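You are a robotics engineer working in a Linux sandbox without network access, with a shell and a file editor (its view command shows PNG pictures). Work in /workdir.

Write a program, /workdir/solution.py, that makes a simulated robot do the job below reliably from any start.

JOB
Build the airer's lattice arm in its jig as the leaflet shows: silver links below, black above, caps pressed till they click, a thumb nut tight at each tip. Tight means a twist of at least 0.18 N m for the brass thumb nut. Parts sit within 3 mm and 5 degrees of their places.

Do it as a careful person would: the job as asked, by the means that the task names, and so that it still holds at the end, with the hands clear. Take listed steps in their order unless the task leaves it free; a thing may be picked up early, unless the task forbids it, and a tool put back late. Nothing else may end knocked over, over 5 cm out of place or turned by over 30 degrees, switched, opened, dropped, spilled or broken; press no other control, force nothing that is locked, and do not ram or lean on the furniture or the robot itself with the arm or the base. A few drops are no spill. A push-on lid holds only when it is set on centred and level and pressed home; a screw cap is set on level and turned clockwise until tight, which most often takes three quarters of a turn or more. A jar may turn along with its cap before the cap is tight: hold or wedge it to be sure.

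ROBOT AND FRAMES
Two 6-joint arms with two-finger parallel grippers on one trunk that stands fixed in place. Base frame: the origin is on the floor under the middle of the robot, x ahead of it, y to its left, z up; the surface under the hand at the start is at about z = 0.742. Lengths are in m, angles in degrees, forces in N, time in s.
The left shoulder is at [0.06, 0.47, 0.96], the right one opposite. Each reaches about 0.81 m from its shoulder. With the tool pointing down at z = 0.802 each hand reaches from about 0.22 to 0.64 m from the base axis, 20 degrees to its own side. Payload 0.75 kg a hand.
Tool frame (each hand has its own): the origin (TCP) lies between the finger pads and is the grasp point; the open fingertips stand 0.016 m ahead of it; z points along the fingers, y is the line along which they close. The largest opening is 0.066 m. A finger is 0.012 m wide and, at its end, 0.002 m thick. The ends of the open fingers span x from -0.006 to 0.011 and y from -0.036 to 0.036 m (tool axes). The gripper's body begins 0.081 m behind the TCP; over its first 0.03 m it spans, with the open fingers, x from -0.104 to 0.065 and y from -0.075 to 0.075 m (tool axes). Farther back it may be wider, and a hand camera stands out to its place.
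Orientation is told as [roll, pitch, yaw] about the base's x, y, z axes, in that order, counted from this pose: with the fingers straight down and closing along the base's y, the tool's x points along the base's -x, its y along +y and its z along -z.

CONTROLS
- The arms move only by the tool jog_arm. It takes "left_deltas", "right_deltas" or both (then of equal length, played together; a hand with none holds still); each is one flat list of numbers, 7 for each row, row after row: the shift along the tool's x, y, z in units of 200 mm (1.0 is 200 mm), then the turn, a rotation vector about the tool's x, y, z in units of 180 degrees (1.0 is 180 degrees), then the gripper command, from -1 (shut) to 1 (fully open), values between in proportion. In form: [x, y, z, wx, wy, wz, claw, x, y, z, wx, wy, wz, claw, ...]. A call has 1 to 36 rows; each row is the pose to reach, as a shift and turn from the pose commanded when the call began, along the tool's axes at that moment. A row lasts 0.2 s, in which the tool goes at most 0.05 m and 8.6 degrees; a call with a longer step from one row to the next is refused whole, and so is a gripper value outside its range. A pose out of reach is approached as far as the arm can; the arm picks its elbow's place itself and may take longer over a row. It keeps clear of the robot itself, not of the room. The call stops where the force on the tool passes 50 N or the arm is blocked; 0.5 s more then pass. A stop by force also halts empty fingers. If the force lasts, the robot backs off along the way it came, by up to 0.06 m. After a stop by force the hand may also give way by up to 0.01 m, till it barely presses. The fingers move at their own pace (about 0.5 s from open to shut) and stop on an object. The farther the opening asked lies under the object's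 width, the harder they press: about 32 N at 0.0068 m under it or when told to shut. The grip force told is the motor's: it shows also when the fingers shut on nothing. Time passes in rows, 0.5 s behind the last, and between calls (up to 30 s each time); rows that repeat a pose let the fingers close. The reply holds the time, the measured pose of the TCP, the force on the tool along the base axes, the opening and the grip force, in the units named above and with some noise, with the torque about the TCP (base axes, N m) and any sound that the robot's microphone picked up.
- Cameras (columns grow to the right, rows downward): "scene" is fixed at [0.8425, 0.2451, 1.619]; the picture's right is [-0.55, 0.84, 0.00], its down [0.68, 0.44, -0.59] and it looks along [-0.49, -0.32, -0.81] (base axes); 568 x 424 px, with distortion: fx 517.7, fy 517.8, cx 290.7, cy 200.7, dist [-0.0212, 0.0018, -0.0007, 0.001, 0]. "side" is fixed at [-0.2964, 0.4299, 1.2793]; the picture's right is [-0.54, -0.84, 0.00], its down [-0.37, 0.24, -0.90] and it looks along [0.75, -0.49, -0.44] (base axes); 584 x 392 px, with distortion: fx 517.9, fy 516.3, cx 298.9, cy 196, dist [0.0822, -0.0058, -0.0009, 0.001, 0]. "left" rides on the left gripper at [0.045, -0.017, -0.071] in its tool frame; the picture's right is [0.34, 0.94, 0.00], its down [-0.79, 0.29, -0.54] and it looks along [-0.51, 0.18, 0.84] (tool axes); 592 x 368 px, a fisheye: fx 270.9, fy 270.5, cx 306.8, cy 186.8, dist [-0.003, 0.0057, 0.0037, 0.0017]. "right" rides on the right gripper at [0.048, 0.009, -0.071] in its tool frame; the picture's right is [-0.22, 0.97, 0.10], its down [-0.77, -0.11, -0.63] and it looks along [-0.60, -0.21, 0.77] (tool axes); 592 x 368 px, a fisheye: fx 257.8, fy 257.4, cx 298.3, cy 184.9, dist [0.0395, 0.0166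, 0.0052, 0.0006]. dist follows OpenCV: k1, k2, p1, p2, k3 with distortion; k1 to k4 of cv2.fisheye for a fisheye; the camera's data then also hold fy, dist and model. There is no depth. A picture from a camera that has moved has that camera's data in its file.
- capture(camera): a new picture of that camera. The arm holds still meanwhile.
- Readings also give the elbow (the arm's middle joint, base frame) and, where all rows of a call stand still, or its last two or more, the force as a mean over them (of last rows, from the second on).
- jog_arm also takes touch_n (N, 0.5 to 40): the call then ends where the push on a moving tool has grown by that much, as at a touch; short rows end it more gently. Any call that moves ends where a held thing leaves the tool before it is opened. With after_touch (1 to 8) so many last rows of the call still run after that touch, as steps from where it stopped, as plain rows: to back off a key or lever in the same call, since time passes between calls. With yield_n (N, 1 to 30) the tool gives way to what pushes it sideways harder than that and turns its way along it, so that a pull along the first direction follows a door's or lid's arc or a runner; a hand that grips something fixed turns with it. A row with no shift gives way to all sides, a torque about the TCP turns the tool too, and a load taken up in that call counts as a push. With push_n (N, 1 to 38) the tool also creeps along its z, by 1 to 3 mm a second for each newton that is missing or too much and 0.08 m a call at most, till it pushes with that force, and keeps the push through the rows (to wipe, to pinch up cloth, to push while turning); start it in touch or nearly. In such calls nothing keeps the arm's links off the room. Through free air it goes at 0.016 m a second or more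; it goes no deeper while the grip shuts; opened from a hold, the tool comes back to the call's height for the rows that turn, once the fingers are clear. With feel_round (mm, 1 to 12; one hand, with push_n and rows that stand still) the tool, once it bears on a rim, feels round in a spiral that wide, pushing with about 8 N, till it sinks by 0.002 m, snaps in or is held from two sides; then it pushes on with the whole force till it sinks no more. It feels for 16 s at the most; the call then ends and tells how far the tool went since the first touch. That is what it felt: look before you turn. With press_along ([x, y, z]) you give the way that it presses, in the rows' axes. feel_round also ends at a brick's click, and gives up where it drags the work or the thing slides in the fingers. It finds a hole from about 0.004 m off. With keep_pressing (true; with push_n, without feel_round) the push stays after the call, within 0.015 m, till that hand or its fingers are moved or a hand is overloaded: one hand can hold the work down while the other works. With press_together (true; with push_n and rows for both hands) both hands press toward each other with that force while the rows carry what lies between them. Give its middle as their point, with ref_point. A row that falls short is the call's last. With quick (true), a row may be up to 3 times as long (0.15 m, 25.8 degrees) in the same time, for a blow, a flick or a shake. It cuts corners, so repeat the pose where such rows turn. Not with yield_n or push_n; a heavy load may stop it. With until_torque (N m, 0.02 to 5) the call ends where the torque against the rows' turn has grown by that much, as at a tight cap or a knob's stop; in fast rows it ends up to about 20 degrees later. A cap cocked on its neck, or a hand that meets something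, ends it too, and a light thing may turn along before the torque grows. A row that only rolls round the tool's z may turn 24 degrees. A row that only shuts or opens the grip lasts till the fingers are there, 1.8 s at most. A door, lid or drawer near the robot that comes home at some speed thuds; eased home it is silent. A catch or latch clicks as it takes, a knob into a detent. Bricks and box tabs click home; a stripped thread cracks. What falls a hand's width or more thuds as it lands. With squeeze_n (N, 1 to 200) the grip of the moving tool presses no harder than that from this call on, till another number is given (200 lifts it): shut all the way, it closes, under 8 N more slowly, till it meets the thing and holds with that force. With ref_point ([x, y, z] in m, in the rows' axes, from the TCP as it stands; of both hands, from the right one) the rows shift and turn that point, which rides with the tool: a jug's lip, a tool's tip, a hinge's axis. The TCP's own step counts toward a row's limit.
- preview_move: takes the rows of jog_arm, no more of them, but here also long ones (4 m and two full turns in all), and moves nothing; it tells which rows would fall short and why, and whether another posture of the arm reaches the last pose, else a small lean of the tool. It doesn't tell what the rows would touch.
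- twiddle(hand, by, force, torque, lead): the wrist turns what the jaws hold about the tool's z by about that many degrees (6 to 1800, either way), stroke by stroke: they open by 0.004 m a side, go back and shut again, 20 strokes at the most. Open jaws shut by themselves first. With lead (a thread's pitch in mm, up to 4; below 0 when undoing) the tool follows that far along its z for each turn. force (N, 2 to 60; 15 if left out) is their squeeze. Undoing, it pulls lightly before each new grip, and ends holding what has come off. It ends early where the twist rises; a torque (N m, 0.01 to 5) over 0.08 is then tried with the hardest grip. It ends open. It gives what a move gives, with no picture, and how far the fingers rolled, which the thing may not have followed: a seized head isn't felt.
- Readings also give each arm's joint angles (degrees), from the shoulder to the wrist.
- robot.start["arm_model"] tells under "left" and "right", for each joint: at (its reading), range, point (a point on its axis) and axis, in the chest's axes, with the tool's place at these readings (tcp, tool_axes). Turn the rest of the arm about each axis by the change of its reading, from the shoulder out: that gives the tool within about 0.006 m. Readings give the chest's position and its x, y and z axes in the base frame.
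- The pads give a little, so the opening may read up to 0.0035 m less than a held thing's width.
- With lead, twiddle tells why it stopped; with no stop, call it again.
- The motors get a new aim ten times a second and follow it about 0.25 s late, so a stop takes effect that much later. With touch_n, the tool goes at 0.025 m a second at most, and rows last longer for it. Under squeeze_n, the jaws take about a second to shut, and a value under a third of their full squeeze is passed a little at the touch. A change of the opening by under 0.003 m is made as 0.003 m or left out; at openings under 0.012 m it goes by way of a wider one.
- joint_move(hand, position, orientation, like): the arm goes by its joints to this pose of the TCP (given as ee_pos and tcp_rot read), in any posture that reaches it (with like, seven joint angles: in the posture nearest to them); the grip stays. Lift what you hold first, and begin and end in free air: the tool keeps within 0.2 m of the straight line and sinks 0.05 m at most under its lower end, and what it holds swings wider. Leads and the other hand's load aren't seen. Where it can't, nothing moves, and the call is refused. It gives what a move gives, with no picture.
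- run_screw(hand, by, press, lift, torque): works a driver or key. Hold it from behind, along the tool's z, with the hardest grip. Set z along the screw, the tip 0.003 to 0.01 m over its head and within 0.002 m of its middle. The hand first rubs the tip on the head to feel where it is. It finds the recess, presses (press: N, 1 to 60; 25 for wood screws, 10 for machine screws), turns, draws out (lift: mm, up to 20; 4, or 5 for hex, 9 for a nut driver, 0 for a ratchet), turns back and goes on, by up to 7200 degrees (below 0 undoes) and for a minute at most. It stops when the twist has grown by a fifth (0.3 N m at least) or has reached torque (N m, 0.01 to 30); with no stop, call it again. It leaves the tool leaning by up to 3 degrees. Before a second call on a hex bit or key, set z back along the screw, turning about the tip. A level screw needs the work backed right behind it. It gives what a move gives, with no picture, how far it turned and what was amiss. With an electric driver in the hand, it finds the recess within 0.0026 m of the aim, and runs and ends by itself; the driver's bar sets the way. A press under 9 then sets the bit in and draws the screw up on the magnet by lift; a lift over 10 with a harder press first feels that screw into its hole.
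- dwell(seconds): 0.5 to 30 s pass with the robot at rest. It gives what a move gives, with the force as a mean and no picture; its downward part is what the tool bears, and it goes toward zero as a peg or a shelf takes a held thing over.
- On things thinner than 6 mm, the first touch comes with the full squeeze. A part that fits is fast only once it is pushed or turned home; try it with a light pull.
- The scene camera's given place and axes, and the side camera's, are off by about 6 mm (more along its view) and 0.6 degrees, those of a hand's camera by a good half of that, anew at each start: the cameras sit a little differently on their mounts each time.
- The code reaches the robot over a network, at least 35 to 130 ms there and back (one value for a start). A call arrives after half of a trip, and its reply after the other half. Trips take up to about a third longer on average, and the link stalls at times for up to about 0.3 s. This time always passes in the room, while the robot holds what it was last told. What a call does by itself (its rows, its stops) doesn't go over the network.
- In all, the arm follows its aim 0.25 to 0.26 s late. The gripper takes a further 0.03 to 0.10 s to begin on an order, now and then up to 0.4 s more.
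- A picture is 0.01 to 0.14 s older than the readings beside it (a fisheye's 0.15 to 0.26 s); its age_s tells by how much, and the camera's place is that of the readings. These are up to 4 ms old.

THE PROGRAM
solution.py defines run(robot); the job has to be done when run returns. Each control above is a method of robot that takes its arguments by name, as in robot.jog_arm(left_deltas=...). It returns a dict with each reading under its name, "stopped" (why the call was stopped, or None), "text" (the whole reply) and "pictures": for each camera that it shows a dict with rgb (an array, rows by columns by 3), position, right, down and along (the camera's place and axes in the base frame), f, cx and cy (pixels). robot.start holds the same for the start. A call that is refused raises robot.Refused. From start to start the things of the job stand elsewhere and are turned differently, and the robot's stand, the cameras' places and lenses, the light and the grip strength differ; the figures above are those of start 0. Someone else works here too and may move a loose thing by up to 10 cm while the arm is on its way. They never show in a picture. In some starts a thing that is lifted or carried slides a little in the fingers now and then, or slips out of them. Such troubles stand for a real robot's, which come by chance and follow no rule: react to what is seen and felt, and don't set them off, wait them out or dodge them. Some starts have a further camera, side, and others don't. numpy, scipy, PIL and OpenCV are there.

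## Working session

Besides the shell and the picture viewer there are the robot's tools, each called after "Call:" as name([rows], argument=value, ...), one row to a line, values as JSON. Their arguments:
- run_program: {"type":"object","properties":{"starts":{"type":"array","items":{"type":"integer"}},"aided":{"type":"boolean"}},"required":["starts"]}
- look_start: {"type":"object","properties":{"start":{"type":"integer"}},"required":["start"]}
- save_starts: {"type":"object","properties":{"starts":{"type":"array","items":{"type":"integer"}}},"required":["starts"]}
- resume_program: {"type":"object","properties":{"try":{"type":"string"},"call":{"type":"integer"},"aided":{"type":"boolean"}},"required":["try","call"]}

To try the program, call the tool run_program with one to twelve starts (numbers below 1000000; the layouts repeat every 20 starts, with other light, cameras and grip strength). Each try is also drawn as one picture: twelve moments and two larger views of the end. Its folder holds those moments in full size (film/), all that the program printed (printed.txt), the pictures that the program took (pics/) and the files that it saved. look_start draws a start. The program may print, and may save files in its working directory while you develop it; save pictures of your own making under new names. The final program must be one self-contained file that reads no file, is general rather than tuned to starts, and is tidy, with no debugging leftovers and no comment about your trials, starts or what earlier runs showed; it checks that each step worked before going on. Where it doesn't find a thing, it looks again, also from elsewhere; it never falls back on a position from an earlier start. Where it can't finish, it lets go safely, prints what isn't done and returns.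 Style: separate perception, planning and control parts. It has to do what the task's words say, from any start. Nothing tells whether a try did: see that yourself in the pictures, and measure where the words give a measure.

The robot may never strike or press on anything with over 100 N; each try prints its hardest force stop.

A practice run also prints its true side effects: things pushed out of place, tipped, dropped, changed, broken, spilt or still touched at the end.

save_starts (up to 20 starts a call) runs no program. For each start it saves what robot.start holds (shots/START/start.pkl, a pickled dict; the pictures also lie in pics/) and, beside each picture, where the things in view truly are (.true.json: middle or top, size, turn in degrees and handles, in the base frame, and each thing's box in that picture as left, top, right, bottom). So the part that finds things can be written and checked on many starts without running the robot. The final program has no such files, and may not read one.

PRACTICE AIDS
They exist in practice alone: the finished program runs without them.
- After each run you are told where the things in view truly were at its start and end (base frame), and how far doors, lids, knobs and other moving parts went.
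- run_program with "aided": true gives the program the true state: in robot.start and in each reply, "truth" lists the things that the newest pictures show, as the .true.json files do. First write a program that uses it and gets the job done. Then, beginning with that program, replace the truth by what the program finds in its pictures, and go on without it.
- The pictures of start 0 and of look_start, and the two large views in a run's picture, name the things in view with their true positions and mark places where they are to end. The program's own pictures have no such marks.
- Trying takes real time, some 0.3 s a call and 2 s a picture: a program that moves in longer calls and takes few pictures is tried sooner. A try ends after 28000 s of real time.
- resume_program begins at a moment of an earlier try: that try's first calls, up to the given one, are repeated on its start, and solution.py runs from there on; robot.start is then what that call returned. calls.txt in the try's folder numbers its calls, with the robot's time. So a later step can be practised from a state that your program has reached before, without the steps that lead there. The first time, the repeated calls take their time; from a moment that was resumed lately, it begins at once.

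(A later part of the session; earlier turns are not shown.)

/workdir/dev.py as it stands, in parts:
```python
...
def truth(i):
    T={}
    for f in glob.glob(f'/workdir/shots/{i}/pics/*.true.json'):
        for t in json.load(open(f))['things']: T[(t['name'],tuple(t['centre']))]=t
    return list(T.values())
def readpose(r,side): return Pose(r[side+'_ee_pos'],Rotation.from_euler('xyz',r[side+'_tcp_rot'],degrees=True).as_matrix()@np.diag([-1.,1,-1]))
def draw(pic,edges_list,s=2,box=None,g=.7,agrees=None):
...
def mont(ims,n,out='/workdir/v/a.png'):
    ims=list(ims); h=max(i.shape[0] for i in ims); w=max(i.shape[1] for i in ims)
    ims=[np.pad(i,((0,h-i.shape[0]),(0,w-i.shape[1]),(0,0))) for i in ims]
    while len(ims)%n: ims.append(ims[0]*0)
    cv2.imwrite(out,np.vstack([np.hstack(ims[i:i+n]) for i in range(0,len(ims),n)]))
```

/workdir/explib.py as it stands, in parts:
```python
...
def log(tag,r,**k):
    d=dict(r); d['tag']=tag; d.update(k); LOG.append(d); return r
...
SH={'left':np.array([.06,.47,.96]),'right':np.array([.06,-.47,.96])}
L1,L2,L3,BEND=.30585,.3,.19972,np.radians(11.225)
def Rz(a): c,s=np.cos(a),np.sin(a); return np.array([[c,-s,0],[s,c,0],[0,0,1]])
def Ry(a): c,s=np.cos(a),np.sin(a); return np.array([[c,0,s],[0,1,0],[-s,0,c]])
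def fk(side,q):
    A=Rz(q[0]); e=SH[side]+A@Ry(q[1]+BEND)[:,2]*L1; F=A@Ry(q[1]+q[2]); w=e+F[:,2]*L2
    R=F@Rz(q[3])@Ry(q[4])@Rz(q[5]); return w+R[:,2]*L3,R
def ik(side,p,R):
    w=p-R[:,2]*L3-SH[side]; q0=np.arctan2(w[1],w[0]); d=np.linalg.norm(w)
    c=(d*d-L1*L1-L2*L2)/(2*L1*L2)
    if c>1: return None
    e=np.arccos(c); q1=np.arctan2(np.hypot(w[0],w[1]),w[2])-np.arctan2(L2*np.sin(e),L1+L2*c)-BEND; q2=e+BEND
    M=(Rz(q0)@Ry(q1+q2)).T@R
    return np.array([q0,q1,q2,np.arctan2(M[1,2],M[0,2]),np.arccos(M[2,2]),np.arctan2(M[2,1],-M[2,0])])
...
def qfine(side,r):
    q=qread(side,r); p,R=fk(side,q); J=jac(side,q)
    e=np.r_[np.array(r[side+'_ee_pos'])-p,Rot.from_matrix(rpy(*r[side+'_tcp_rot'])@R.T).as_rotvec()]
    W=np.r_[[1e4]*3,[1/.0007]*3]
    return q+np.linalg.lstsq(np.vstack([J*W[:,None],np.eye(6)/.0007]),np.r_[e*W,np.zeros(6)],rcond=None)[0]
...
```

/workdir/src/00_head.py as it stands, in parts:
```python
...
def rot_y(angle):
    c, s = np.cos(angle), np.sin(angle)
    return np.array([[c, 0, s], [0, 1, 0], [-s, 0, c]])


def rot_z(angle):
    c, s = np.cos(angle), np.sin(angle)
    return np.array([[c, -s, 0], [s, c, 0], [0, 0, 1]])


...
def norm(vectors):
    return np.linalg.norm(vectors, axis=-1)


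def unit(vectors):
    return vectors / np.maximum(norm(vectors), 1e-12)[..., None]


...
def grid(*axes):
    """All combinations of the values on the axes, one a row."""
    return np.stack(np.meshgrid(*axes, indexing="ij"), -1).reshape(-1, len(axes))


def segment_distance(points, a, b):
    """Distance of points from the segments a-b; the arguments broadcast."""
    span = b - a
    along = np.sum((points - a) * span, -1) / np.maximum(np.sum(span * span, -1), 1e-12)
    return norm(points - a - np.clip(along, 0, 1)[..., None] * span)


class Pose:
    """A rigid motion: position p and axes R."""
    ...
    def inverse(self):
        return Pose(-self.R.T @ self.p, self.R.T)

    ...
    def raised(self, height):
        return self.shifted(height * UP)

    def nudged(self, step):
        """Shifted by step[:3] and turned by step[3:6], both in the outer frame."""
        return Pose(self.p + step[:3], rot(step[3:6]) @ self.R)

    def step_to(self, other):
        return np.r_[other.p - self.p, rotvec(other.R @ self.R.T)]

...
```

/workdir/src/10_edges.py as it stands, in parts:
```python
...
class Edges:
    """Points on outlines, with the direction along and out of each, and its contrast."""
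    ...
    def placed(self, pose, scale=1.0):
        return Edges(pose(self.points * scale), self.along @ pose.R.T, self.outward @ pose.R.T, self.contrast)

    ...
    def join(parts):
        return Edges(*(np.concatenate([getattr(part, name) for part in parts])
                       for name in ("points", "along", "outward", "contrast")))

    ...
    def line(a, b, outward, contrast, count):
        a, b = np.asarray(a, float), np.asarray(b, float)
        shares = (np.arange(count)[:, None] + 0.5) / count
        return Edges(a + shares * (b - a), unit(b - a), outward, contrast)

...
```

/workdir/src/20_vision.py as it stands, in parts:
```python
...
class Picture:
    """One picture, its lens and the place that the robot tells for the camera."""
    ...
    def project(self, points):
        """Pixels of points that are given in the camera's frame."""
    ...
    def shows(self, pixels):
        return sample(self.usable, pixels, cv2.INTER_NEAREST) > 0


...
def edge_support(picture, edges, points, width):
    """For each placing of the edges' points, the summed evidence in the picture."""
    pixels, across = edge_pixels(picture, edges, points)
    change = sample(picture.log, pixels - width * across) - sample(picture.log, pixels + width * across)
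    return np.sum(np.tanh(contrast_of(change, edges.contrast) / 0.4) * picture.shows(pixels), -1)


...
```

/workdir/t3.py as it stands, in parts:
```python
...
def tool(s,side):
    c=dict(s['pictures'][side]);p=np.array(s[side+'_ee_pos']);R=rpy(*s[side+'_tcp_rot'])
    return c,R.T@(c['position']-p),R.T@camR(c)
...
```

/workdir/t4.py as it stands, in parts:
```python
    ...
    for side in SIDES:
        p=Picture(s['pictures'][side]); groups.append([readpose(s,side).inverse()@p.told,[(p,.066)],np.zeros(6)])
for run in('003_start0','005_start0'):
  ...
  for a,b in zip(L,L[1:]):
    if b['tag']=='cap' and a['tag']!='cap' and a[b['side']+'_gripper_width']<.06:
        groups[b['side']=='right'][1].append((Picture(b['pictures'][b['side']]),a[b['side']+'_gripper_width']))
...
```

```bash
cd /workdir; cat > src/12_shapes.py <<'E'
class Prism:
    """An upright solid: all within radius of the segment a-b, from low to high."""

    def __init__(self, a, b, radius, low, high):
        self.a, self.b = np.array(a[:2], float), np.array(b[:2], float)
        self.radius, self.low, self.high = radius, low, high

    def hides(self, points, eye, margin):
        """Whether the solid, grown by margin, lies between the points and the eye."""
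        rise = np.maximum(eye[2] - points[:, 2], 1e-6)
        enter = np.maximum((self.low - margin - points[:, 2]) / rise, 0)
        leave = (self.high + margin - points[:, 2]) / rise
        shares = np.linspace(enter, leave, 7)[..., None]
        path = points[:, :2] + shares * (eye[:2] - points[:, :2])
        return (leave > enter) & (segment_distance(path, self.a, self.b).min(0) < self.radius + margin)

    def rim(self, contrast, spacing=2 * MM):
        """The outline of the top face."""
        a, b = np.r_[self.a, self.high], np.r_[self.b, self.high]
        count = int(np.pi * self.radius / spacing) + 2
        if norm(b - a) == 0:
            return Edges.arc(a, self.radius, contrast, 2 * count)
        side = np.cross(UP, unit(b - a))
        first = np.arctan2(side[1], side[0])
        return Edges.join(
            [Edges.arc(a, self.radius, contrast, count, first, np.pi),
             Edges.arc(b, self.radius, contrast, count, first + np.pi, np.pi)]
            + [Edges.line(a + self.radius * out, b + self.radius * out, out, contrast,
                          int(norm(b - a) / spacing / 1.5)) for out in (side, -side)])

    def silhouette(self, eye, contrast, spacing=2 * MM):
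        """The outline as it is seen from the eye."""
        rim = self.rim(contrast, spacing)
        facing = np.sum(rim.outward * (eye - rim.points), -1) > 0
        top = rim[facing != (eye[2] > self.high)]
        foot = rim[facing != (eye[2] < self.low)].placed(Pose((0, 0, self.low - self.high)))
        return Edges.join([top, foot] + self.flanks(eye, contrast, spacing))

    def flanks(self, eye, contrast, spacing=2 * MM):
        """The two upright lines that bound a cylinder as it is seen from the eye."""
        toward = eye[:2] - self.a
        if norm(self.b - self.a) > 0 or norm(toward) < 2 * self.radius:
            return []
        slant = norm(toward) / norm(eye - np.r_[self.a, self.high])
        lines = []
        for sign in (1, -1):
            angle = np.arctan2(toward[1], toward[0]) + sign * np.arccos(self.radius / norm(toward))
            out = rot_z(angle)[:, 0]
            foot = np.r_[self.a, 0] + self.radius * out
            lines.append(Edges.line(foot + self.low * UP, foot + self.high * UP, out, contrast,
                                    int((self.high - self.low) * slant / spacing) + 1))
        return lines


def cylinder(centre, radius, low, high):
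    return Prism(centre, centre, radius, low, high)


# Sizes of the kit at scale 1.  The jig's frame lies on the middle of its plate,
# with x away from the robot and y along the arm.
PITCH = 75 * MM
SPLAY = 40 * DEG
PLATE_X, PLATE_Y, PLATE_THICK = 68.2 * MM, 194.4 * MM, 6 * MM
SOCKET_RADIUS, SOCKET_BORE, SOCKET_TOP = 9 * MM, 6 * MM, 10 * MM
POST_RADIUS, POST_TOP = 3 * MM, 15 * MM
STRIPE = 3.5 * MM


def node(across, along):
    """A crossing of the lattice in the jig's frame."""
    return PITCH * np.array([across * np.sin(SPLAY), along * np.cos(SPLAY), 0])


SILVER_SEATS = [((-1, 0), (0, -1), (1, -2)), ((-1, 2), (0, 1), (1, 0)), ((-1, -2), (0, -3)), ((1, 2), (0, 3))]
BLACK_SEATS = [((-1, 0), (0, 1), (1, 2)), ((-1, -2), (0, -1), (1, 0)), ((-1, 2), (0, 3)), ((1, -2), (0, -3))]
E
cat > t5.py <<'E'
from dev import *
import dev
NODES=[n for s in SILVER_SEATS for n in s]
def jig_edges(eye,full=True):
    d=dev; E=[]; C=[np.array([sx*d.PLATE_X,sy*d.PLATE_Y,0]) for sx,sy in((1,1),(-1,1),(-1,-1),(1,-1))]
    for k,(a,b) in enumerate(zip(C,C[1:]+C[:1])):
        out=unit(a+b); drop=UP*d.PLATE_THICK*(out@eye>(.1944,.068)[k%2])
        E.append(Edges.line(a-drop,b-drop,out,BLUER,(28,80)[k%2]))
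    for s in SILVER_SEATS:
        for a,b in zip(s,s[1:]):
            a,b=node(*a),node(*b);u=unit(b-a);sd=np.cross(UP,u)
            for o in(sd,-sd): E.append(Edges.line(a+u*.011+o*d.STRIPE+UP*d.SZ,b-u*.011+o*d.STRIPE+UP*d.SZ,o,-BLUER,12))
    S=[cylinder(node(*n),d.SOCKET_RADIUS,0,d.SOCKET_TOP) for n in NODES]+[cylinder((node(*a)+node(*b))/2,d.POST_RADIUS,0,d.POST_TOP) for s in BLACK_SEATS for a,b in zip(s,s[1:])]
    for n in NODES: E.append(Edges.arc(node(*n)+UP*d.SOCKET_TOP,d.SOCKET_BORE,DARKER,16))
    if full:
        for s in S: E.append(Edges.arc(np.r_[s.a,s.high],s.radius,ANY,12))
        for n in NODES: E.append(Edges.arc(node(*n)+UP*d.FLOOR,d.SOCKET_BORE,DARKER,6,np.arctan2(*(node(*n)-eye)[1::-1].round(2))-.7,1.4))
    return Edges.join(E),S
dev.SZ=0;dev.FLOOR=.004
def mask_fingers(pic,mount,w):
    for s in(-1,1):
      for hull in([(8.4,0,15.6),(8.4,2.2,15.6),(-1.4,0,15.6),(-1.4,2.2,15.6),(-31,8,-68),(-31,35,-68),(16,18,-22),(16,3,-22),(16,6,-68),(16,35,-68)],[(16,3,-20),(16,24,-20),(24,3,-30),(24,26,-30),(24,3,-42),(24,30,-42),(20,5,-68),(20,40,-68),(0,5,-68),(0,40,-68)]):
        P=np.array(hull)*MM;P[:,1]=s*(P[:,1]+w/2)
        P=np.concatenate([np.linspace(a,b,6) for a,b in itertools.combinations(P,2)])
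        h=cv2.convexHull(pic.project(mount.inverse()(P)).astype(np.int32)); cv2.fillConvexPoly(pic.usable,h,0); cv2.polylines(pic.usable,[h],True,0,9)
def fing(w):
    P=[]
    for s in(-1,1):
        f=lambda x,y,z:(x*MM,s*(w/2+y*MM),z*MM)
        P+=[Edges.line(f(8.35,2.2,15.6),f(14.7,15.3,-15.5),(1,s,0),DARKER,20),Edges.line(f(7.3,0,15.6),f(-.4,0,15.6),(0,-s,1),DARKER,12),Edges.line(f(-1.4,0,15.6),f(-17.5,4.4,-29.5),(0,-s,0),DARKER,25)]
    return Edges.join(P)
def mountfit(pics,M):
    e=fing(.066); a=np.arange(-6,6.1,1)*MM; C=grid(a,a,a*2.5); ec=e.placed(M.inverse())
    x0=np.r_[C[np.argmax(sum(edge_support(p,ec,ec.points-C[:,None],3) for p in pics[:3]))],0,0,0]
    f=Fit(lambda x:[(p,e.placed((M@Pose().nudged(x)).inverse())) for p in pics],[2*MM,2*MM,5*MM]+[.35*DEG]*3,(4,2),x0)
    print('mount',f.x[:3]*1e3,f.x[3:]/DEG,f.share); return M@Pose().nudged(f.x)
def vis(pic,cam,full=True):
    e,S=jig_edges(cam.p,full); ok=pic.shows(pic.project(cam.inverse()(e.points)))
    h=np.any([s.hides(e.points,cam.p,-.3*MM) for s in S],0)
    if full: h[-60:]=(norm((e.points-cam.p)[-60:,:2])>cam.p[2]*1.2)
    return e,ok&~h
if __name__=='__main__':
  OUT={};V=[]
  for st,s0 in((0,.987),(1,1.006),(12,1.085)):
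    L=pickle.load(open(f'runs/006_start{st}/log.pkl','rb')); sc=Picture(L[0]['pictures']['scene'])
    T=truth(st); z=[t for t in T if 'black' in t['name']][0]['foot_top_z'][0]-.009
    e,_=jig_edges(UP,False); best=(-1e9,)
    for yaw in np.arange(-12,12.1,2)*DEG:
        C=grid(np.arange(.38,.56,.004),np.arange(-.12,.12,.004),[z]); ec=e.placed(sc.told.inverse()@Pose(R=rot_z(yaw)),s0)
        sp=edge_support(sc,ec,ec.points+(C@sc.told.R)[:,None],2); 
        if sp.max()>best[0]: best=(sp.max(),Pose(C[sp.argmax()],rot_z(yaw)))
    J=best[1]; print(st,J.p*1e3,J.yaw/DEG)
    for side in SIDES:
        R=[(a,Picture(b['pictures'][side]),b) for a,b in zip(L,L[1:]) if b['tag']=='cap' and b['side']==side]
        M0=readpose(L[0],side).inverse()@Picture(L[0]['pictures'][side]).told
        M=mountfit([p for a,p,b in R if a[side+'_gripper_width']>.0658][:8],M0); out=[]
        for a,p,b in R:
            mask_fingers(p,M,a[side+'_gripper_width']); tool=p.told@M0.inverse()
            cam=J.inverse()@tool@M; cam.p/=s0
            e,ok=vis(p,cam,False); ec=e[ok][::2].placed(cam.inverse())
            G=grid(*[np.arange(-12,12.1,1)*DEG]*2,np.arange(-6,6.1,3)*DEG); RR=Rotation.from_rotvec(G).as_matrix()
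            c=[]
            for dz in(-.012,0,.012):
                c0=cam.raised(dz); ec=e[ok][::2].placed(c0.inverse())
                sp=edge_support(p,ec,ec.points@RR,4); c1=c0@Pose(R=RR[sp.argmax()])
                for reach in((12,8),(5,3,2)):
                    e1,ok1=vis(p,c1,False); e1=e1[ok1]
                    f=Fit(lambda x:[(p,e1.placed(c1.nudged(x).inverse()))],[.01]*3+[3*DEG]*3,reach); c1=c1.nudged(f.x)
                c.append((f.count,f.share,c1))
                if f.share>.8: break
            n,sh,c1=max(c,key=lambda t:t[0]); out.append([{k:v for k,v in a.items() if k not in('pictures','truth')},tool,c1,n,sh]); V.append((p,out[-1]))
        print(side,[(o[3],round(float(o[4]),2)) for o in out]); OUT[st,side]=(J,s0,M,M0,out)
  names='SPLAY PLATE_X PLATE_Y PLATE_THICK SOCKET_RADIUS SOCKET_BORE SOCKET_TOP POST_RADIUS POST_TOP STRIPE SZ FLOOR'.split(); N=len(names)
  g=np.array([getattr(dev,n) for n in names])
  def setg(g):
      for n,v in zip(names,g): setattr(dev,n,v)
  for it in range(8):
    H=np.eye(N)*1e4;b=np.zeros(N);sp=[.01]*3+[3*DEG]*3
    for p,o in V[::(3 if it<7 else 1)]:
        if o[4]<.5: continue
        cam=o[2]; setg(g); _,ok=vis(p,cam)
        def model(x): setg(g+x[6:]); return [(p,jig_edges(cam.p)[0][ok].placed(cam.nudged(x).inverse()))]
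        f=Fit(model,sp+[1e-6]*N,(4,) if it<4 else (2,)); o[2]=cam.nudged(f.x); I=f.information+np.diag(np.r_[np.array(sp)**-2,np.zeros(N)]); o[5:]=[I[:6,:6]]
        H+=I[6:,6:]-I[6:,:6]@np.linalg.solve(I[:6,:6],I[:6,6:]); b+=f.x[6:]*1e12
    g=g+np.linalg.solve(H,b)*(1.5 if it<6 else 1); print(g[0]/DEG,g[1:]*1e3)
  setg(g); pickle.dump(OUT,open('calib.pkl','wb'))
  ims=[]
  for p,o in V[3::33]:
    e,ok=vis(p,o[2]); ims.append(draw(p,[e[ok].placed(o[2].inverse())],1.5))
  mont(ims[:4],2)
E
time python3 t5.py
```

```text
0 [444. -40. 758.] 2.0
mount [-0.79 -1.94 -3.65] [-0.03  0.47  0.28] 0.9692982456140351
left [(398, 0.82), (206, 0.84), (154, 0.68), (227, 0.93), (269, 0.88), (101, 0.74), (344, 0.83), (247, 0.82), (248, 0.8), (158, 0.86), (250, 0.85), (234, 0.86), (238, 0.79), (194, 0.77), (221, 0.83), (226, 0.81), (269, 0.78), (253, 0.84), (187, 0.93), (255, 0.78), (110, 0.8), (282, 0.88), (148, 0.86), (116, 0.91), (356, 0.9), (337, 0.89), (218, 0.88), (218, 0.88), (198, 0.91), (227, 0.91), (224, 0.9), (225, 0.91)]
mount [1.57 0.55 1.7 ] [-0.18  0.49  0.18] 0.9429824561403509
right [(136, 0.72), (428, 0.88), (181, 0.79), (161, 0.89), (225, 0.95), (163, 0.68), (227, 0.74), (223, 0.84), (220, 0.72), (291, 0.82), (82, 0.71), (90, 0.67), (84, 0.67), (86, 0.68), (81, 0.71), (74, 0.7), (376, 0.86), (156, 0.72), (162, 0.8), (179, 0.83), (234, 0.86), (171, 0.71), (154, 0.87), (355, 0.91), (214, 0.85), (163, 0.75), (168, 0.76), (175, 0.77), (156, 0.75), (156, 0.76), (183, 0.78), (186, 0.79)]
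1 [508.  24. 764.] 4.0
mount [-0.25  2.99  1.55] [0.76 0.02 0.17] 0.9517543859649122
left [(375, 0.79), (184, 0.74), (198, 0.66), (178, 0.61), (293, 0.75), (247, 0.78), (195, 0.64), (185, 0.7), (188, 0.79), (180, 0.76), (265, 0.75), (274, 0.8), (277, 0.74), (265, 0.78), (273, 0.73), (279, 0.75), (281, 0.77), (225, 0.81), (245, 0.87), (259, 0.72), (182, 0.75), (122, 0.96), (218, 0.66), (381, 0.81), (315, 0.78), (303, 0.84), (222, 0.81), (218, 0.82), (221, 0.81), (231, 0.82), (224, 0.85), (227, 0.85)]
mount [-3.51  0.57  7.6 ] [ 0.19 -0.01  0.29] 0.9144736842105263
right [(269, 0.8), (235, 0.78), (124, 0.76), (138, 0.74), (193, 0.72), (174, 0.85), (95, 0.7), (150, 0.77), (40, 1.0), (271, 0.86), (170, 0.66), (174, 0.69), (152, 0.6), (176, 0.67), (173, 0.66), (168, 0.65), (163, 0.59), (222, 0.74), (245, 0.78), (123, 0.71), (206, 0.85), (211, 0.76), (73, 0.83), (212, 0.77), (208, 0.79), (299, 0.88), (326, 0.74), (307, 0.75), (338, 0.76), (324, 0.76), (356, 0.77), (330, 0.74)]
12 [448.   4. 758.] 6.0
mount [-4.99 -2.22 -0.4 ] [-0.01  0.01  0.27] 0.9791666666666666
left [(358, 0.82), (154, 0.74), (176, 0.67), (248, 0.84), (206, 0.82), (164, 0.88), (91, 0.72), (333, 0.82), (238, 0.89), (241, 0.8), (214, 0.76), (241, 0.79), (197, 0.85), (210, 0.76), (194, 0.77), (178, 0.76), (139, 0.85), (207, 0.71), (213, 0.76), (158, 0.68), (267, 0.8), (130, 0.66), (163, 0.9), (252, 0.85), (167, 0.84), (172, 0.7), (210, 0.8), (222, 0.84), (221, 0.85), (222, 0.84), (216, 0.82), (216, 0.83)]
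mount [-1.73  0.23  2.64] [-0.03 -0.05 -0.2 ] 0.9144736842105263
right [(174, 0.89), (191, 0.75), (172, 0.85), (241, 0.74), (212, 0.92), (159, 0.74), (114, 0.92), (209, 0.73), (361, 0.87), (215, 0.73), (181, 0.8), (184, 0.8), (180, 0.8), (181, 0.79), (202, 0.82), (183, 0.81), (306, 0.81), (257, 0.74), (249, 0.76), (135, 0.78), (274, 0.85), (60, 0.92), (295, 0.85), (223, 0.74), (342, 0.87), (190, 0.93), (188, 0.75), (187, 0.74), (176, 0.72), (174, 0.74), (200, 0.74), (176, 0.72)]
39.99823162836914 [ 68.94 195.1    3.52   9.19   6.11  12.76   3.29  16.79   4.32   1.2    7.96]
40.00110014050964 [ 68.88 195.14   3.85   9.34   6.04  12.86   3.41  16.7    4.05   1.22   8.26]
39.99333639394225 [ 68.89 195.15   3.85   9.4    6.12  12.87   3.49  16.73   4.14   1.24   8.08]
39.9961413095788 [ 68.89 195.15   3.88   9.39   6.11  12.87   3.52  16.75   4.1    1.22   7.92]
39.99992518564437 [ 68.91 195.15   3.96   9.36   6.12  12.87   3.56  16.79   4.11   1.26   7.48]
40.00132672455697 [ 68.91 195.15   3.97   9.36   6.12  12.87   3.58  16.82   4.11   1.26   7.36]
40.00136700079167 [ 68.91 195.15   3.98   9.36   6.12  12.87   3.59  16.82   4.11   1.27   7.35]
40.00076069510849 [ 68.91 195.17   4.05   9.34   6.1   12.89   3.58  16.81   4.11   1.26   7.35]
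real	2m3.671s
user	2m0.575s
sys	0m5.830s
```

View /workdir/v/a.png

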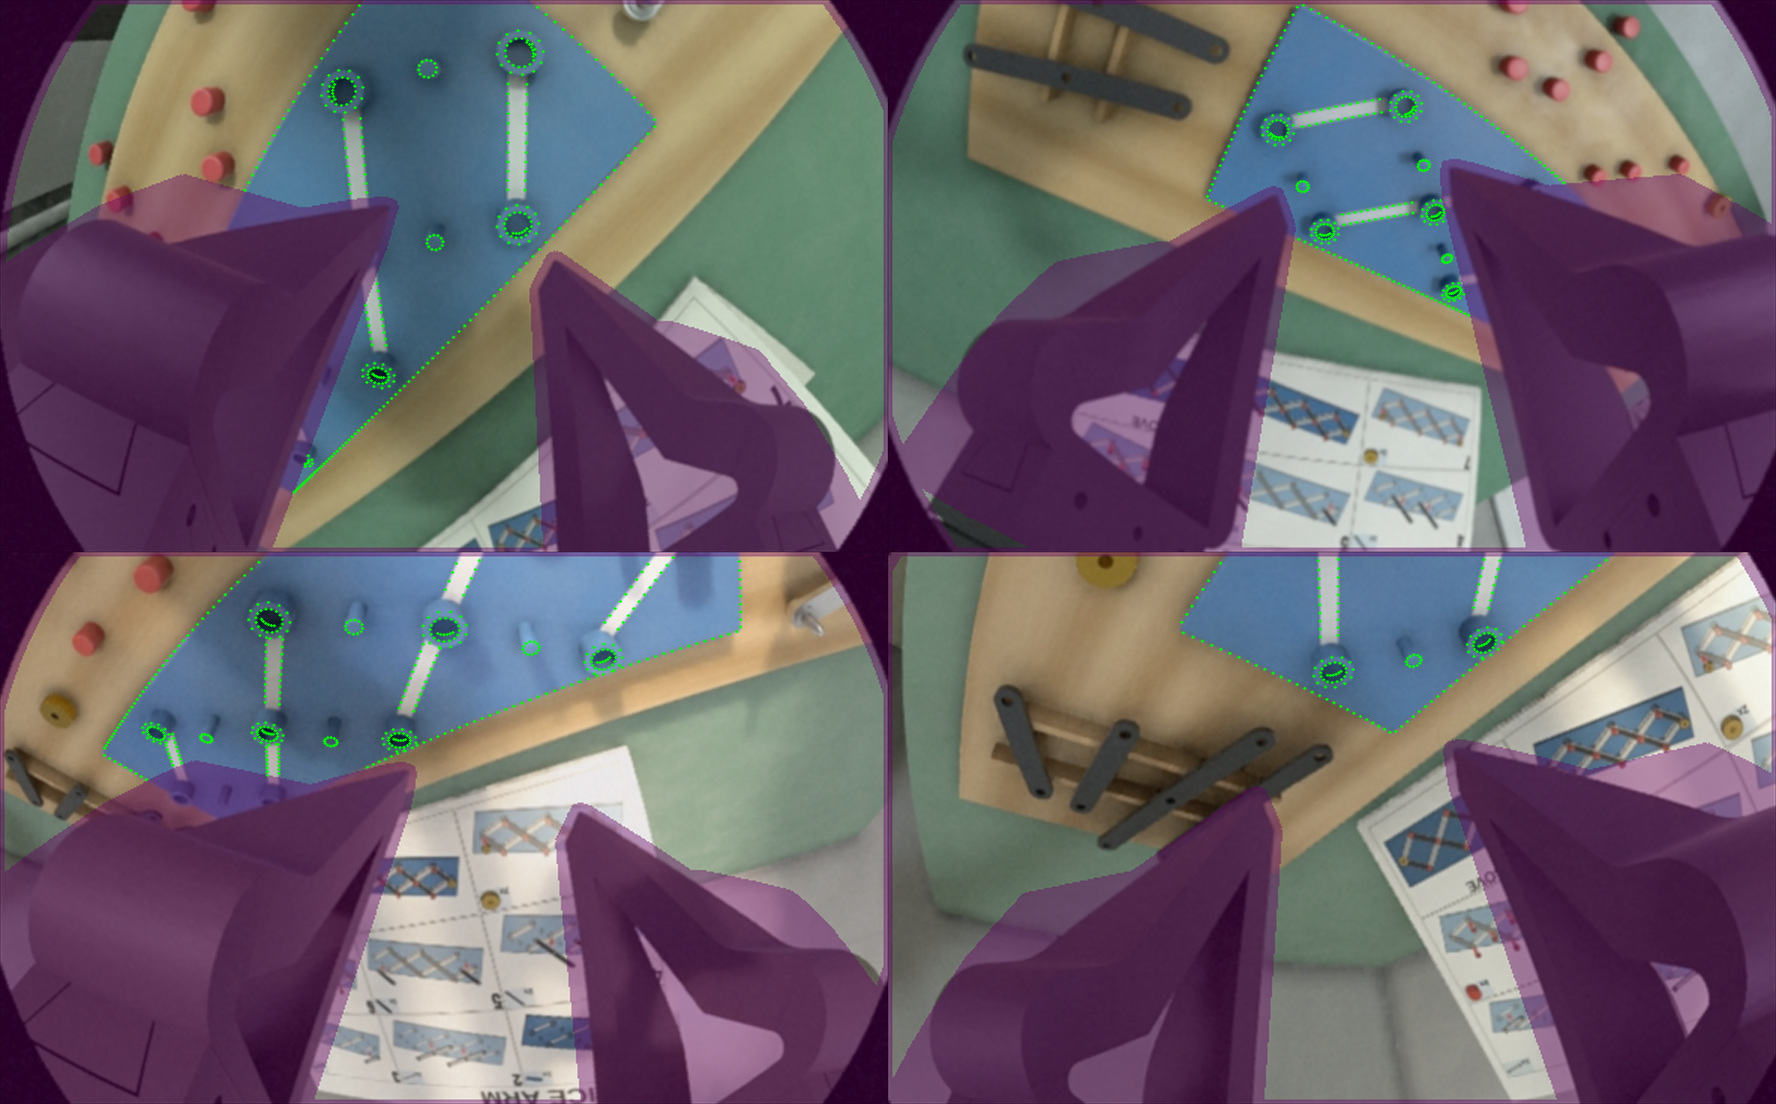

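```bash
cd /workdir; cat > t6.py <<'E'
from dev import *
import dev,explib as X
from scipy.optimize import least_squares
OUT=pickle.load(open('calib.pkl','rb'))
def loads(side,q):
    A=rot_z(q[0]); u=(A@rot_y(q[1]+X.BEND))[:,2]; F=A@rot_y(q[1]+q[2]); f=F[:,2]; G=F@rot_z(q[3]); R=G@rot_y(q[4])@rot_z(q[5]); t=R[:,2]
    m=lambda v,ax: np.cross(v,-UP)@ax
    return dict(u=m(u,A[:,1]),f=m(f,A[:,1]),t=m(t,A[:,1]),t3=m(t,f),t4=m(t,G[:,1]),x5=m(R[:,0],t),x4=m(R[:,0],G[:,1]),x3=m(R[:,0],f))
for mode in sys.argv[1:]:
 print('MODE',mode)
 for (st,side),(J,s0,M,M0,out) in OUT.items():
    Q=[X.ik(side,o[1].p,o[1].R) for o in out]; LD=[loads(side,q) for q in Q]
    sg=[np.tanh((b-a)/(.2*DEG)) for a,b in zip([Q[0]]+Q,Q)]
    W=[np.linalg.cholesky(np.linalg.inv(np.linalg.inv(o[5])+np.diag([.0003**2]*3+[(.1*DEG)**2]*3))).T for o in out]
    sp=np.r_[[.02]*3,.01,[4*DEG]*6,[.3*MM]*3,[.3*DEG]*3,[2*DEG*('g' in mode)+1e-9]*10,[.5*DEG*('b' in mode)+1e-9]*6,[1*DEG*('t' in mode)+1e-9]*2,[.02*('k' in mode)+1e-9]*6,[3*MM*('f' in mode)+1e-9]*3,[3*DEG*('f' in mode)+1e-9]*2,[1*DEG*('s' in mode)+1e-9]*3,[1*DEG*('h' in mode)+1e-9]*12]
    def res(y,raw=False):
        x=y*sp; r=[]
        for o,q,l,w,d in zip(out,Q,LD,W,sg):
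            c=x[16:26]; dq=x[4:10]+np.array([0,c[0]*l['u']+c[1]*l['f']+c[2]*l['t'],c[3]*l['f']+c[4]*l['t'],c[5]*l['t3']+c[9]*l['x3'],c[6]*l['t4']+c[8]*l['x4'],c[7]*l['x5']])+x[26:32]*d+x[34:40]*(q-Q[0])+np.r_[0,0,0,x[45:48]*np.tanh(np.array([l['t3'],l['t4'],l['x5']])/.05)]+x[48:54]*np.sin(q)+x[54:60]*np.cos(q)
            T=Pose(*X.fk(side,q+dq))@Pose().nudged(np.r_[x[40:45],0])@Pose((0,0,.01))@Pose().nudged(x[10:16])@Pose((0,0,-.01))@M
            B=Pose(X.SH[side]); T=B@Pose().nudged(np.r_[x[:3],x[32:34],0])@B.inverse()@T
            C=J.inverse()@T; C.p/=s0*(1+x[3]); e=C.step_to(o[2]); r.append(e if raw else w@e)
        return np.array(r) if raw else np.r_[np.ravel(r),y]
    f=least_squares(res,np.zeros(len(sp)),max_nfev=6); e=res(f.x,True); x=f.x*sp
    print(st,side,'rms',e[:,:3].std(0)*1e3,e[:,3:].std(0)/DEG,'cost %.0f'%f.cost,'base',x[:3]*1e3,'s %.4f'%x[3],'off',x[4:10]/DEG)
    if 'v' in mode: print('    m',x[10:13]*1e3,x[13:16]/DEG,*[(k,x[a:b]*u) for k,a,b,u in(('g',16,26,57.3),('b',26,32,57.3),('t',32,34,57.3),('k',34,40,100),('f',40,43,1e3),('f',43,45,57.3),('s',45,48,57.3),('h',48,60,57.3)) if k in mode])
    if 'e' in mode and st==0 and side=='left': print(np.c_[e[:,:3]*1e3,e[:,3:]/DEG,np.array(Q)/DEG])
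E
time python3 t6.py 0 g gb gbtkfsv
```

```text
MODE 0
0 left rms [0.33 0.32 0.45] [0.1  0.11 0.06] cost 58 base [ -7.16 -13.76  -1.96] s 0.0050 off [-0.22  0.07  0.14  0.86  1.44  0.61]
0 right rms [0.31 0.28 0.29] [0.05 0.08 0.07] cost 29 base [ -8.85 -16.5   -4.26] s 0.0047 off [-1.12 -0.46 -0.02  3.73  1.37 -2.49]
1 left rms [0.37 0.27 0.41] [0.06 0.1  0.03] cost 48 base [-12.34   3.27  -0.88] s 0.0050 off [-0.81  0.18  0.15  2.95 -1.94  3.81]
1 right rms [0.46 0.44 0.62] [0.07 0.15 0.07] cost 37 base [-3.51  6.9  -2.1 ] s 0.0018 off [ 0.22 -0.11  0.1  -0.48  0.58  3.11]
12 left rms [0.36 0.23 0.51] [0.07 0.08 0.07] cost 34 base [-11.66 -17.02  -1.87] s 0.0018 off [ 0.19  0.17 -0.12  0.31 -1.99 -0.26]
12 right rms [0.21 0.15 0.25] [0.06 0.08 0.04] cost 18 base [  1.64 -18.34  -3.78] s 0.0014 off [-0.49 -0.35  0.31  2.1   0.41 -1.05]
MODE g
0 left rms [0.33 0.31 0.45] [0.08 0.12 0.06] cost 53 base [ -7.48 -13.17  -1.55] s 0.0059 off [-0.23  0.37  0.28  0.86  1.49  0.6 ]
0 right rms [0.3  0.22 0.28] [0.05 0.08 0.06] cost 24 base [ -8.73 -16.91  -3.85] s 0.0047 off [-1.08 -0.33  0.18  3.73  1.32 -2.45]
1 left rms [0.36 0.28 0.38] [0.06 0.09 0.03] cost 38 base [-12.34   3.18  -3.14] s 0.0038 off [-0.81 -0.58  0.31  2.95 -1.75  3.83]
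1 right rms [0.48 0.44 0.64] [0.06 0.15 0.07] cost 32 base [-3.78  6.84 -2.64] s 0.0007 off [ 0.23 -0.47  0.03 -0.5   0.74  3.11]
12 left rms [0.34 0.21 0.44] [0.07 0.08 0.07] cost 28 base [-11.68 -16.73  -2.64] s 0.0019 off [ 0.17  0.33 -0.01  0.33 -1.92 -0.3 ]
12 right rms [0.2  0.15 0.24] [0.05 0.07 0.04] cost 16 base [  1.79 -18.13  -4.79] s 0.0010 off [-0.49 -0.68  0.44  2.11  0.45 -1.05]
MODE gb
0 left rms [0.33 0.32 0.41] [0.08 0.12 0.05] cost 46 base [ -7.42 -13.31  -1.79] s 0.0049 off [-0.24  0.29  0.47  0.88  1.49  0.59]
0 right rms [0.31 0.21 0.28] [0.05 0.08 0.06] cost 24 base [ -8.77 -16.96  -3.79] s 0.0044 off [-1.08 -0.31  0.16  3.73  1.31 -2.45]
1 left rms [0.35 0.28 0.36] [0.06 0.09 0.03] cost 36 base [-12.27   3.15  -3.38] s 0.0036 off [-0.82 -0.62  0.46  2.96 -1.75  3.82]
1 right rms [0.47 0.46 0.64] [0.05 0.15 0.07] cost 31 base [-3.77  6.78 -2.38] s 0.0008 off [ 0.23 -0.41 -0.11 -0.5   0.71  3.12]
12 left rms [0.33 0.2  0.43] [0.07 0.07 0.07] cost 27 base [-11.76 -16.8   -2.7 ] s 0.0019 off [ 0.17  0.34  0.01  0.34 -1.91 -0.3 ]
12 right rms [0.2  0.15 0.24] [0.05 0.07 0.03] cost 15 base [  1.75 -18.04  -4.89] s 0.0005 off [-0.5  -0.69  0.45  2.11  0.46 -1.06]
MODE gbtkfsv
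0 left rms [0.34 0.25 0.29] [0.07 0.1  0.04] cost 24 base [ -7.06 -12.43  -1.69] s 0.0023 off [-0.32  1.14 -0.07  0.55  1.43  0.48]
    m [-0.  0. -0.] [0. 0. 0.] ('g', array([-0.22,  0.01, -0.08, -0.13,  0.22,  0.19, -0.01,  0.01,  0.02, -0.03])) ('b', array([-0.  , -0.03, -0.03, -0.  , -0.  , -0.01])) ('t', array([-0.18, -0.73])) ('k', array([-0.33,  0.35,  0.11,  0.33,  0.2 , -0.11])) ('f', array([-0.16,  0.09, -0.02])) ('f', array([0.07, 0.02])) ('s', array([ 0.01, -0.01, -0.01]))
0 right rms [0.27 0.19 0.28] [0.05 0.07 0.04] cost 17 base [ -9.38 -16.21  -5.29] s -0.0031 off [-1.21 -0.17  0.48  3.7   1.23 -2.52]
    m [-0.01  0.   -0.01] [-0.   -0.   -0.01] ('g', array([-0.11,  0.18,  0.17, -0.59, -0.28, -0.25, -0.14,  0.29, -0.06, -0.05])) ('b', array([-0.01,  0.  ,  0.  , -0.01, -0.  , -0.01])) ('t', array([ 0.28, -0.03])) ('k', array([-0.72, -0.73, -0.68, -0.36, -0.37, -0.06])) ('f', array([-0.6 ,  0.07, -0.92])) ('f', array([-0.09, -0.16])) ('s', array([-0.  ,  0.02, -0.01]))
1 left rms [0.3  0.23 0.22] [0.05 0.09 0.03] cost 23 base [-12.31   2.61  -2.54] s 0.0016 off [-0.78  0.39  0.27  2.76 -1.88  3.83]
    m [-0.  0.  0.] [ 0.   -0.    0.02] ('g', array([-0.97,  0.12, -0.07, -0.06,  0.17, -0.04, -0.05,  0.02, -0.01, -0.04])) ('b', array([ 0.  , -0.  , -0.01,  0.01, -0.02,  0.  ])) ('t', array([0.43, 0.06])) ('k', array([-0.28,  0.72, -0.18, -0.05,  0.19, -0.08])) ('f', array([-0.5 ,  0.49,  0.2 ])) ('f', array([ 0.14, -0.18])) ('s', array([-0.01,  0.  , -0.  ]))
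1 right rms [0.46 0.45 0.61] [0.05 0.15 0.06] cost 26 base [-4.3   7.04 -2.97] s -0.0025 off [ 0.21 -1.67 -0.84 -0.57  0.66  3.15]
    m [-0.01 -0.   -0.01] [-0.   -0.    0.02] ('g', array([ 0.89,  1.  , -0.01,  0.55,  0.1 , -0.26, -0.3 , -0.25, -0.1 , -0.03])) ('b', array([-0.  , -0.01, -0.01,  0.  , -0.02,  0.01])) ('t', array([-0.1 ,  0.26])) ('k', array([-0.54, -1.2 ,  0.19, -0.24, -0.  , -0.13])) ('f', array([-0.74, -0.02, -0.99])) ('f', array([-0.18, -0.2 ])) ('s', array([0.01, 0.02, 0.  ]))
12 left rms [0.31 0.19 0.35] [0.06 0.07 0.05] cost 20 base [-11.84 -16.53  -1.96] s 0.0031 off [ 0.19  0.26 -0.33  0.2  -1.91 -0.33]
    m [0. 0. 0.] [ 0. -0. -0.] ('g', array([ 0.13, -0.24, -0.08,  0.08,  0.07, -0.24,  0.53,  0.32, -0.01,  0.01])) ('b', array([-0.  ,  0.  , -0.  , -0.01, -0.01, -0.01])) ('t', array([ 0.17, -0.11])) ('k', array([ 0.09,  0.34,  0.49, -0.27,  0.54, -0.1 ])) ('f', array([0.08, 0.24, 0.44])) ('f', array([ 0.16, -0.18])) ('s', array([ 0.01, -0.03, -0.05]))
12 right rms [0.21 0.14 0.24] [0.05 0.07 0.03] cost 13 base [  1.67 -18.03  -6.02] s 0.0014 off [-0.51 -0.56  0.42  2.08  0.49 -1.14]
    m [-0.    0.   -0.01] [ 0.   -0.   -0.01] ('g', array([-0.29,  0.18,  0.1 , -0.1 , -0.31, -0.28, -0.01, -0.12, -0.12, -0.06])) ('b', array([-0.  , -0.01, -0.01, -0.  , -0.01, -0.  ])) ('t', array([-0.07,  0.06])) ('k', array([-0.09,  0.47,  0.1 , -0.32, -0.08, -0.12])) ('f', array([-0.27,  0.05, -1.14])) ('f', array([ 0.17, -0.24])) ('s', array([-0.01,  0.  ,  0.  ]))
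real	0m38.563s
user	0m49.355s
sys	0m0.081s
```

```bash
cd /workdir
cat > t7.py <<'E'
from explib import *
import matplotlib; matplotlib.use('Agg'); import matplotlib.pyplot as plt
def G(q):
    u=np.sin(q[1]+BEND); f=np.sin(q[1]+q[2]); F=Ry(q[1]+q[2]); A=F@Rz(q[3]); t=(A@Ry(q[4]))[:,2]
    m=np.cross(t,[0,0,-1.])
    return np.array([u+f,.6*u+.4*f+.08*t[0],f+.2*t[0],m@F[:,2],m@A[:,1],u])
fig,ax=plt.subplots(4,6,figsize=(20,10))
for k,(st,side) in enumerate([(0,'left'),(0,'right'),(1,'left'),(12,'right')]):
    L=[r for r in pickle.load(open(f'runs/006_start{st}/log.pkl','rb')) if r['tag'] in('jog','jm') and r['side']==side]
    for a,b in zip(L,L[1:]):
        qc=ik(side,b['cp'],b['cR']); q=qfine(side,b); w=Rot.from_matrix(a['cR']@b['cR'].T).as_rotvec()
        qb=ik(side,b['cp']+.25*(a['cp']-b['cp']),Rot.from_rotvec(w*.25).as_matrix()@b['cR'])
        d=np.degrees(qc-qb); g=G(q)
        for j in range(6): ax[k,j].plot(g[j],np.degrees(qc-q)[j],'.',c='0.7' if abs(d[j])<[.5,1.5,1,.5,.5,.5][j] else 'rb'[int(d[j]<0)])
plt.tight_layout(); plt.savefig('v/a.png',dpi=75)
E
python3 t7.py
```

```text
Traceback (most recent call last):
  File "/workdir/t7.py", line 2, in <module>
    import matplotlib; matplotlib.use('Agg'); import matplotlib.pyplot as plt
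    ^^^^^^^^^^^^^^^^^
ModuleNotFoundError: No module named 'matplotlib'
```

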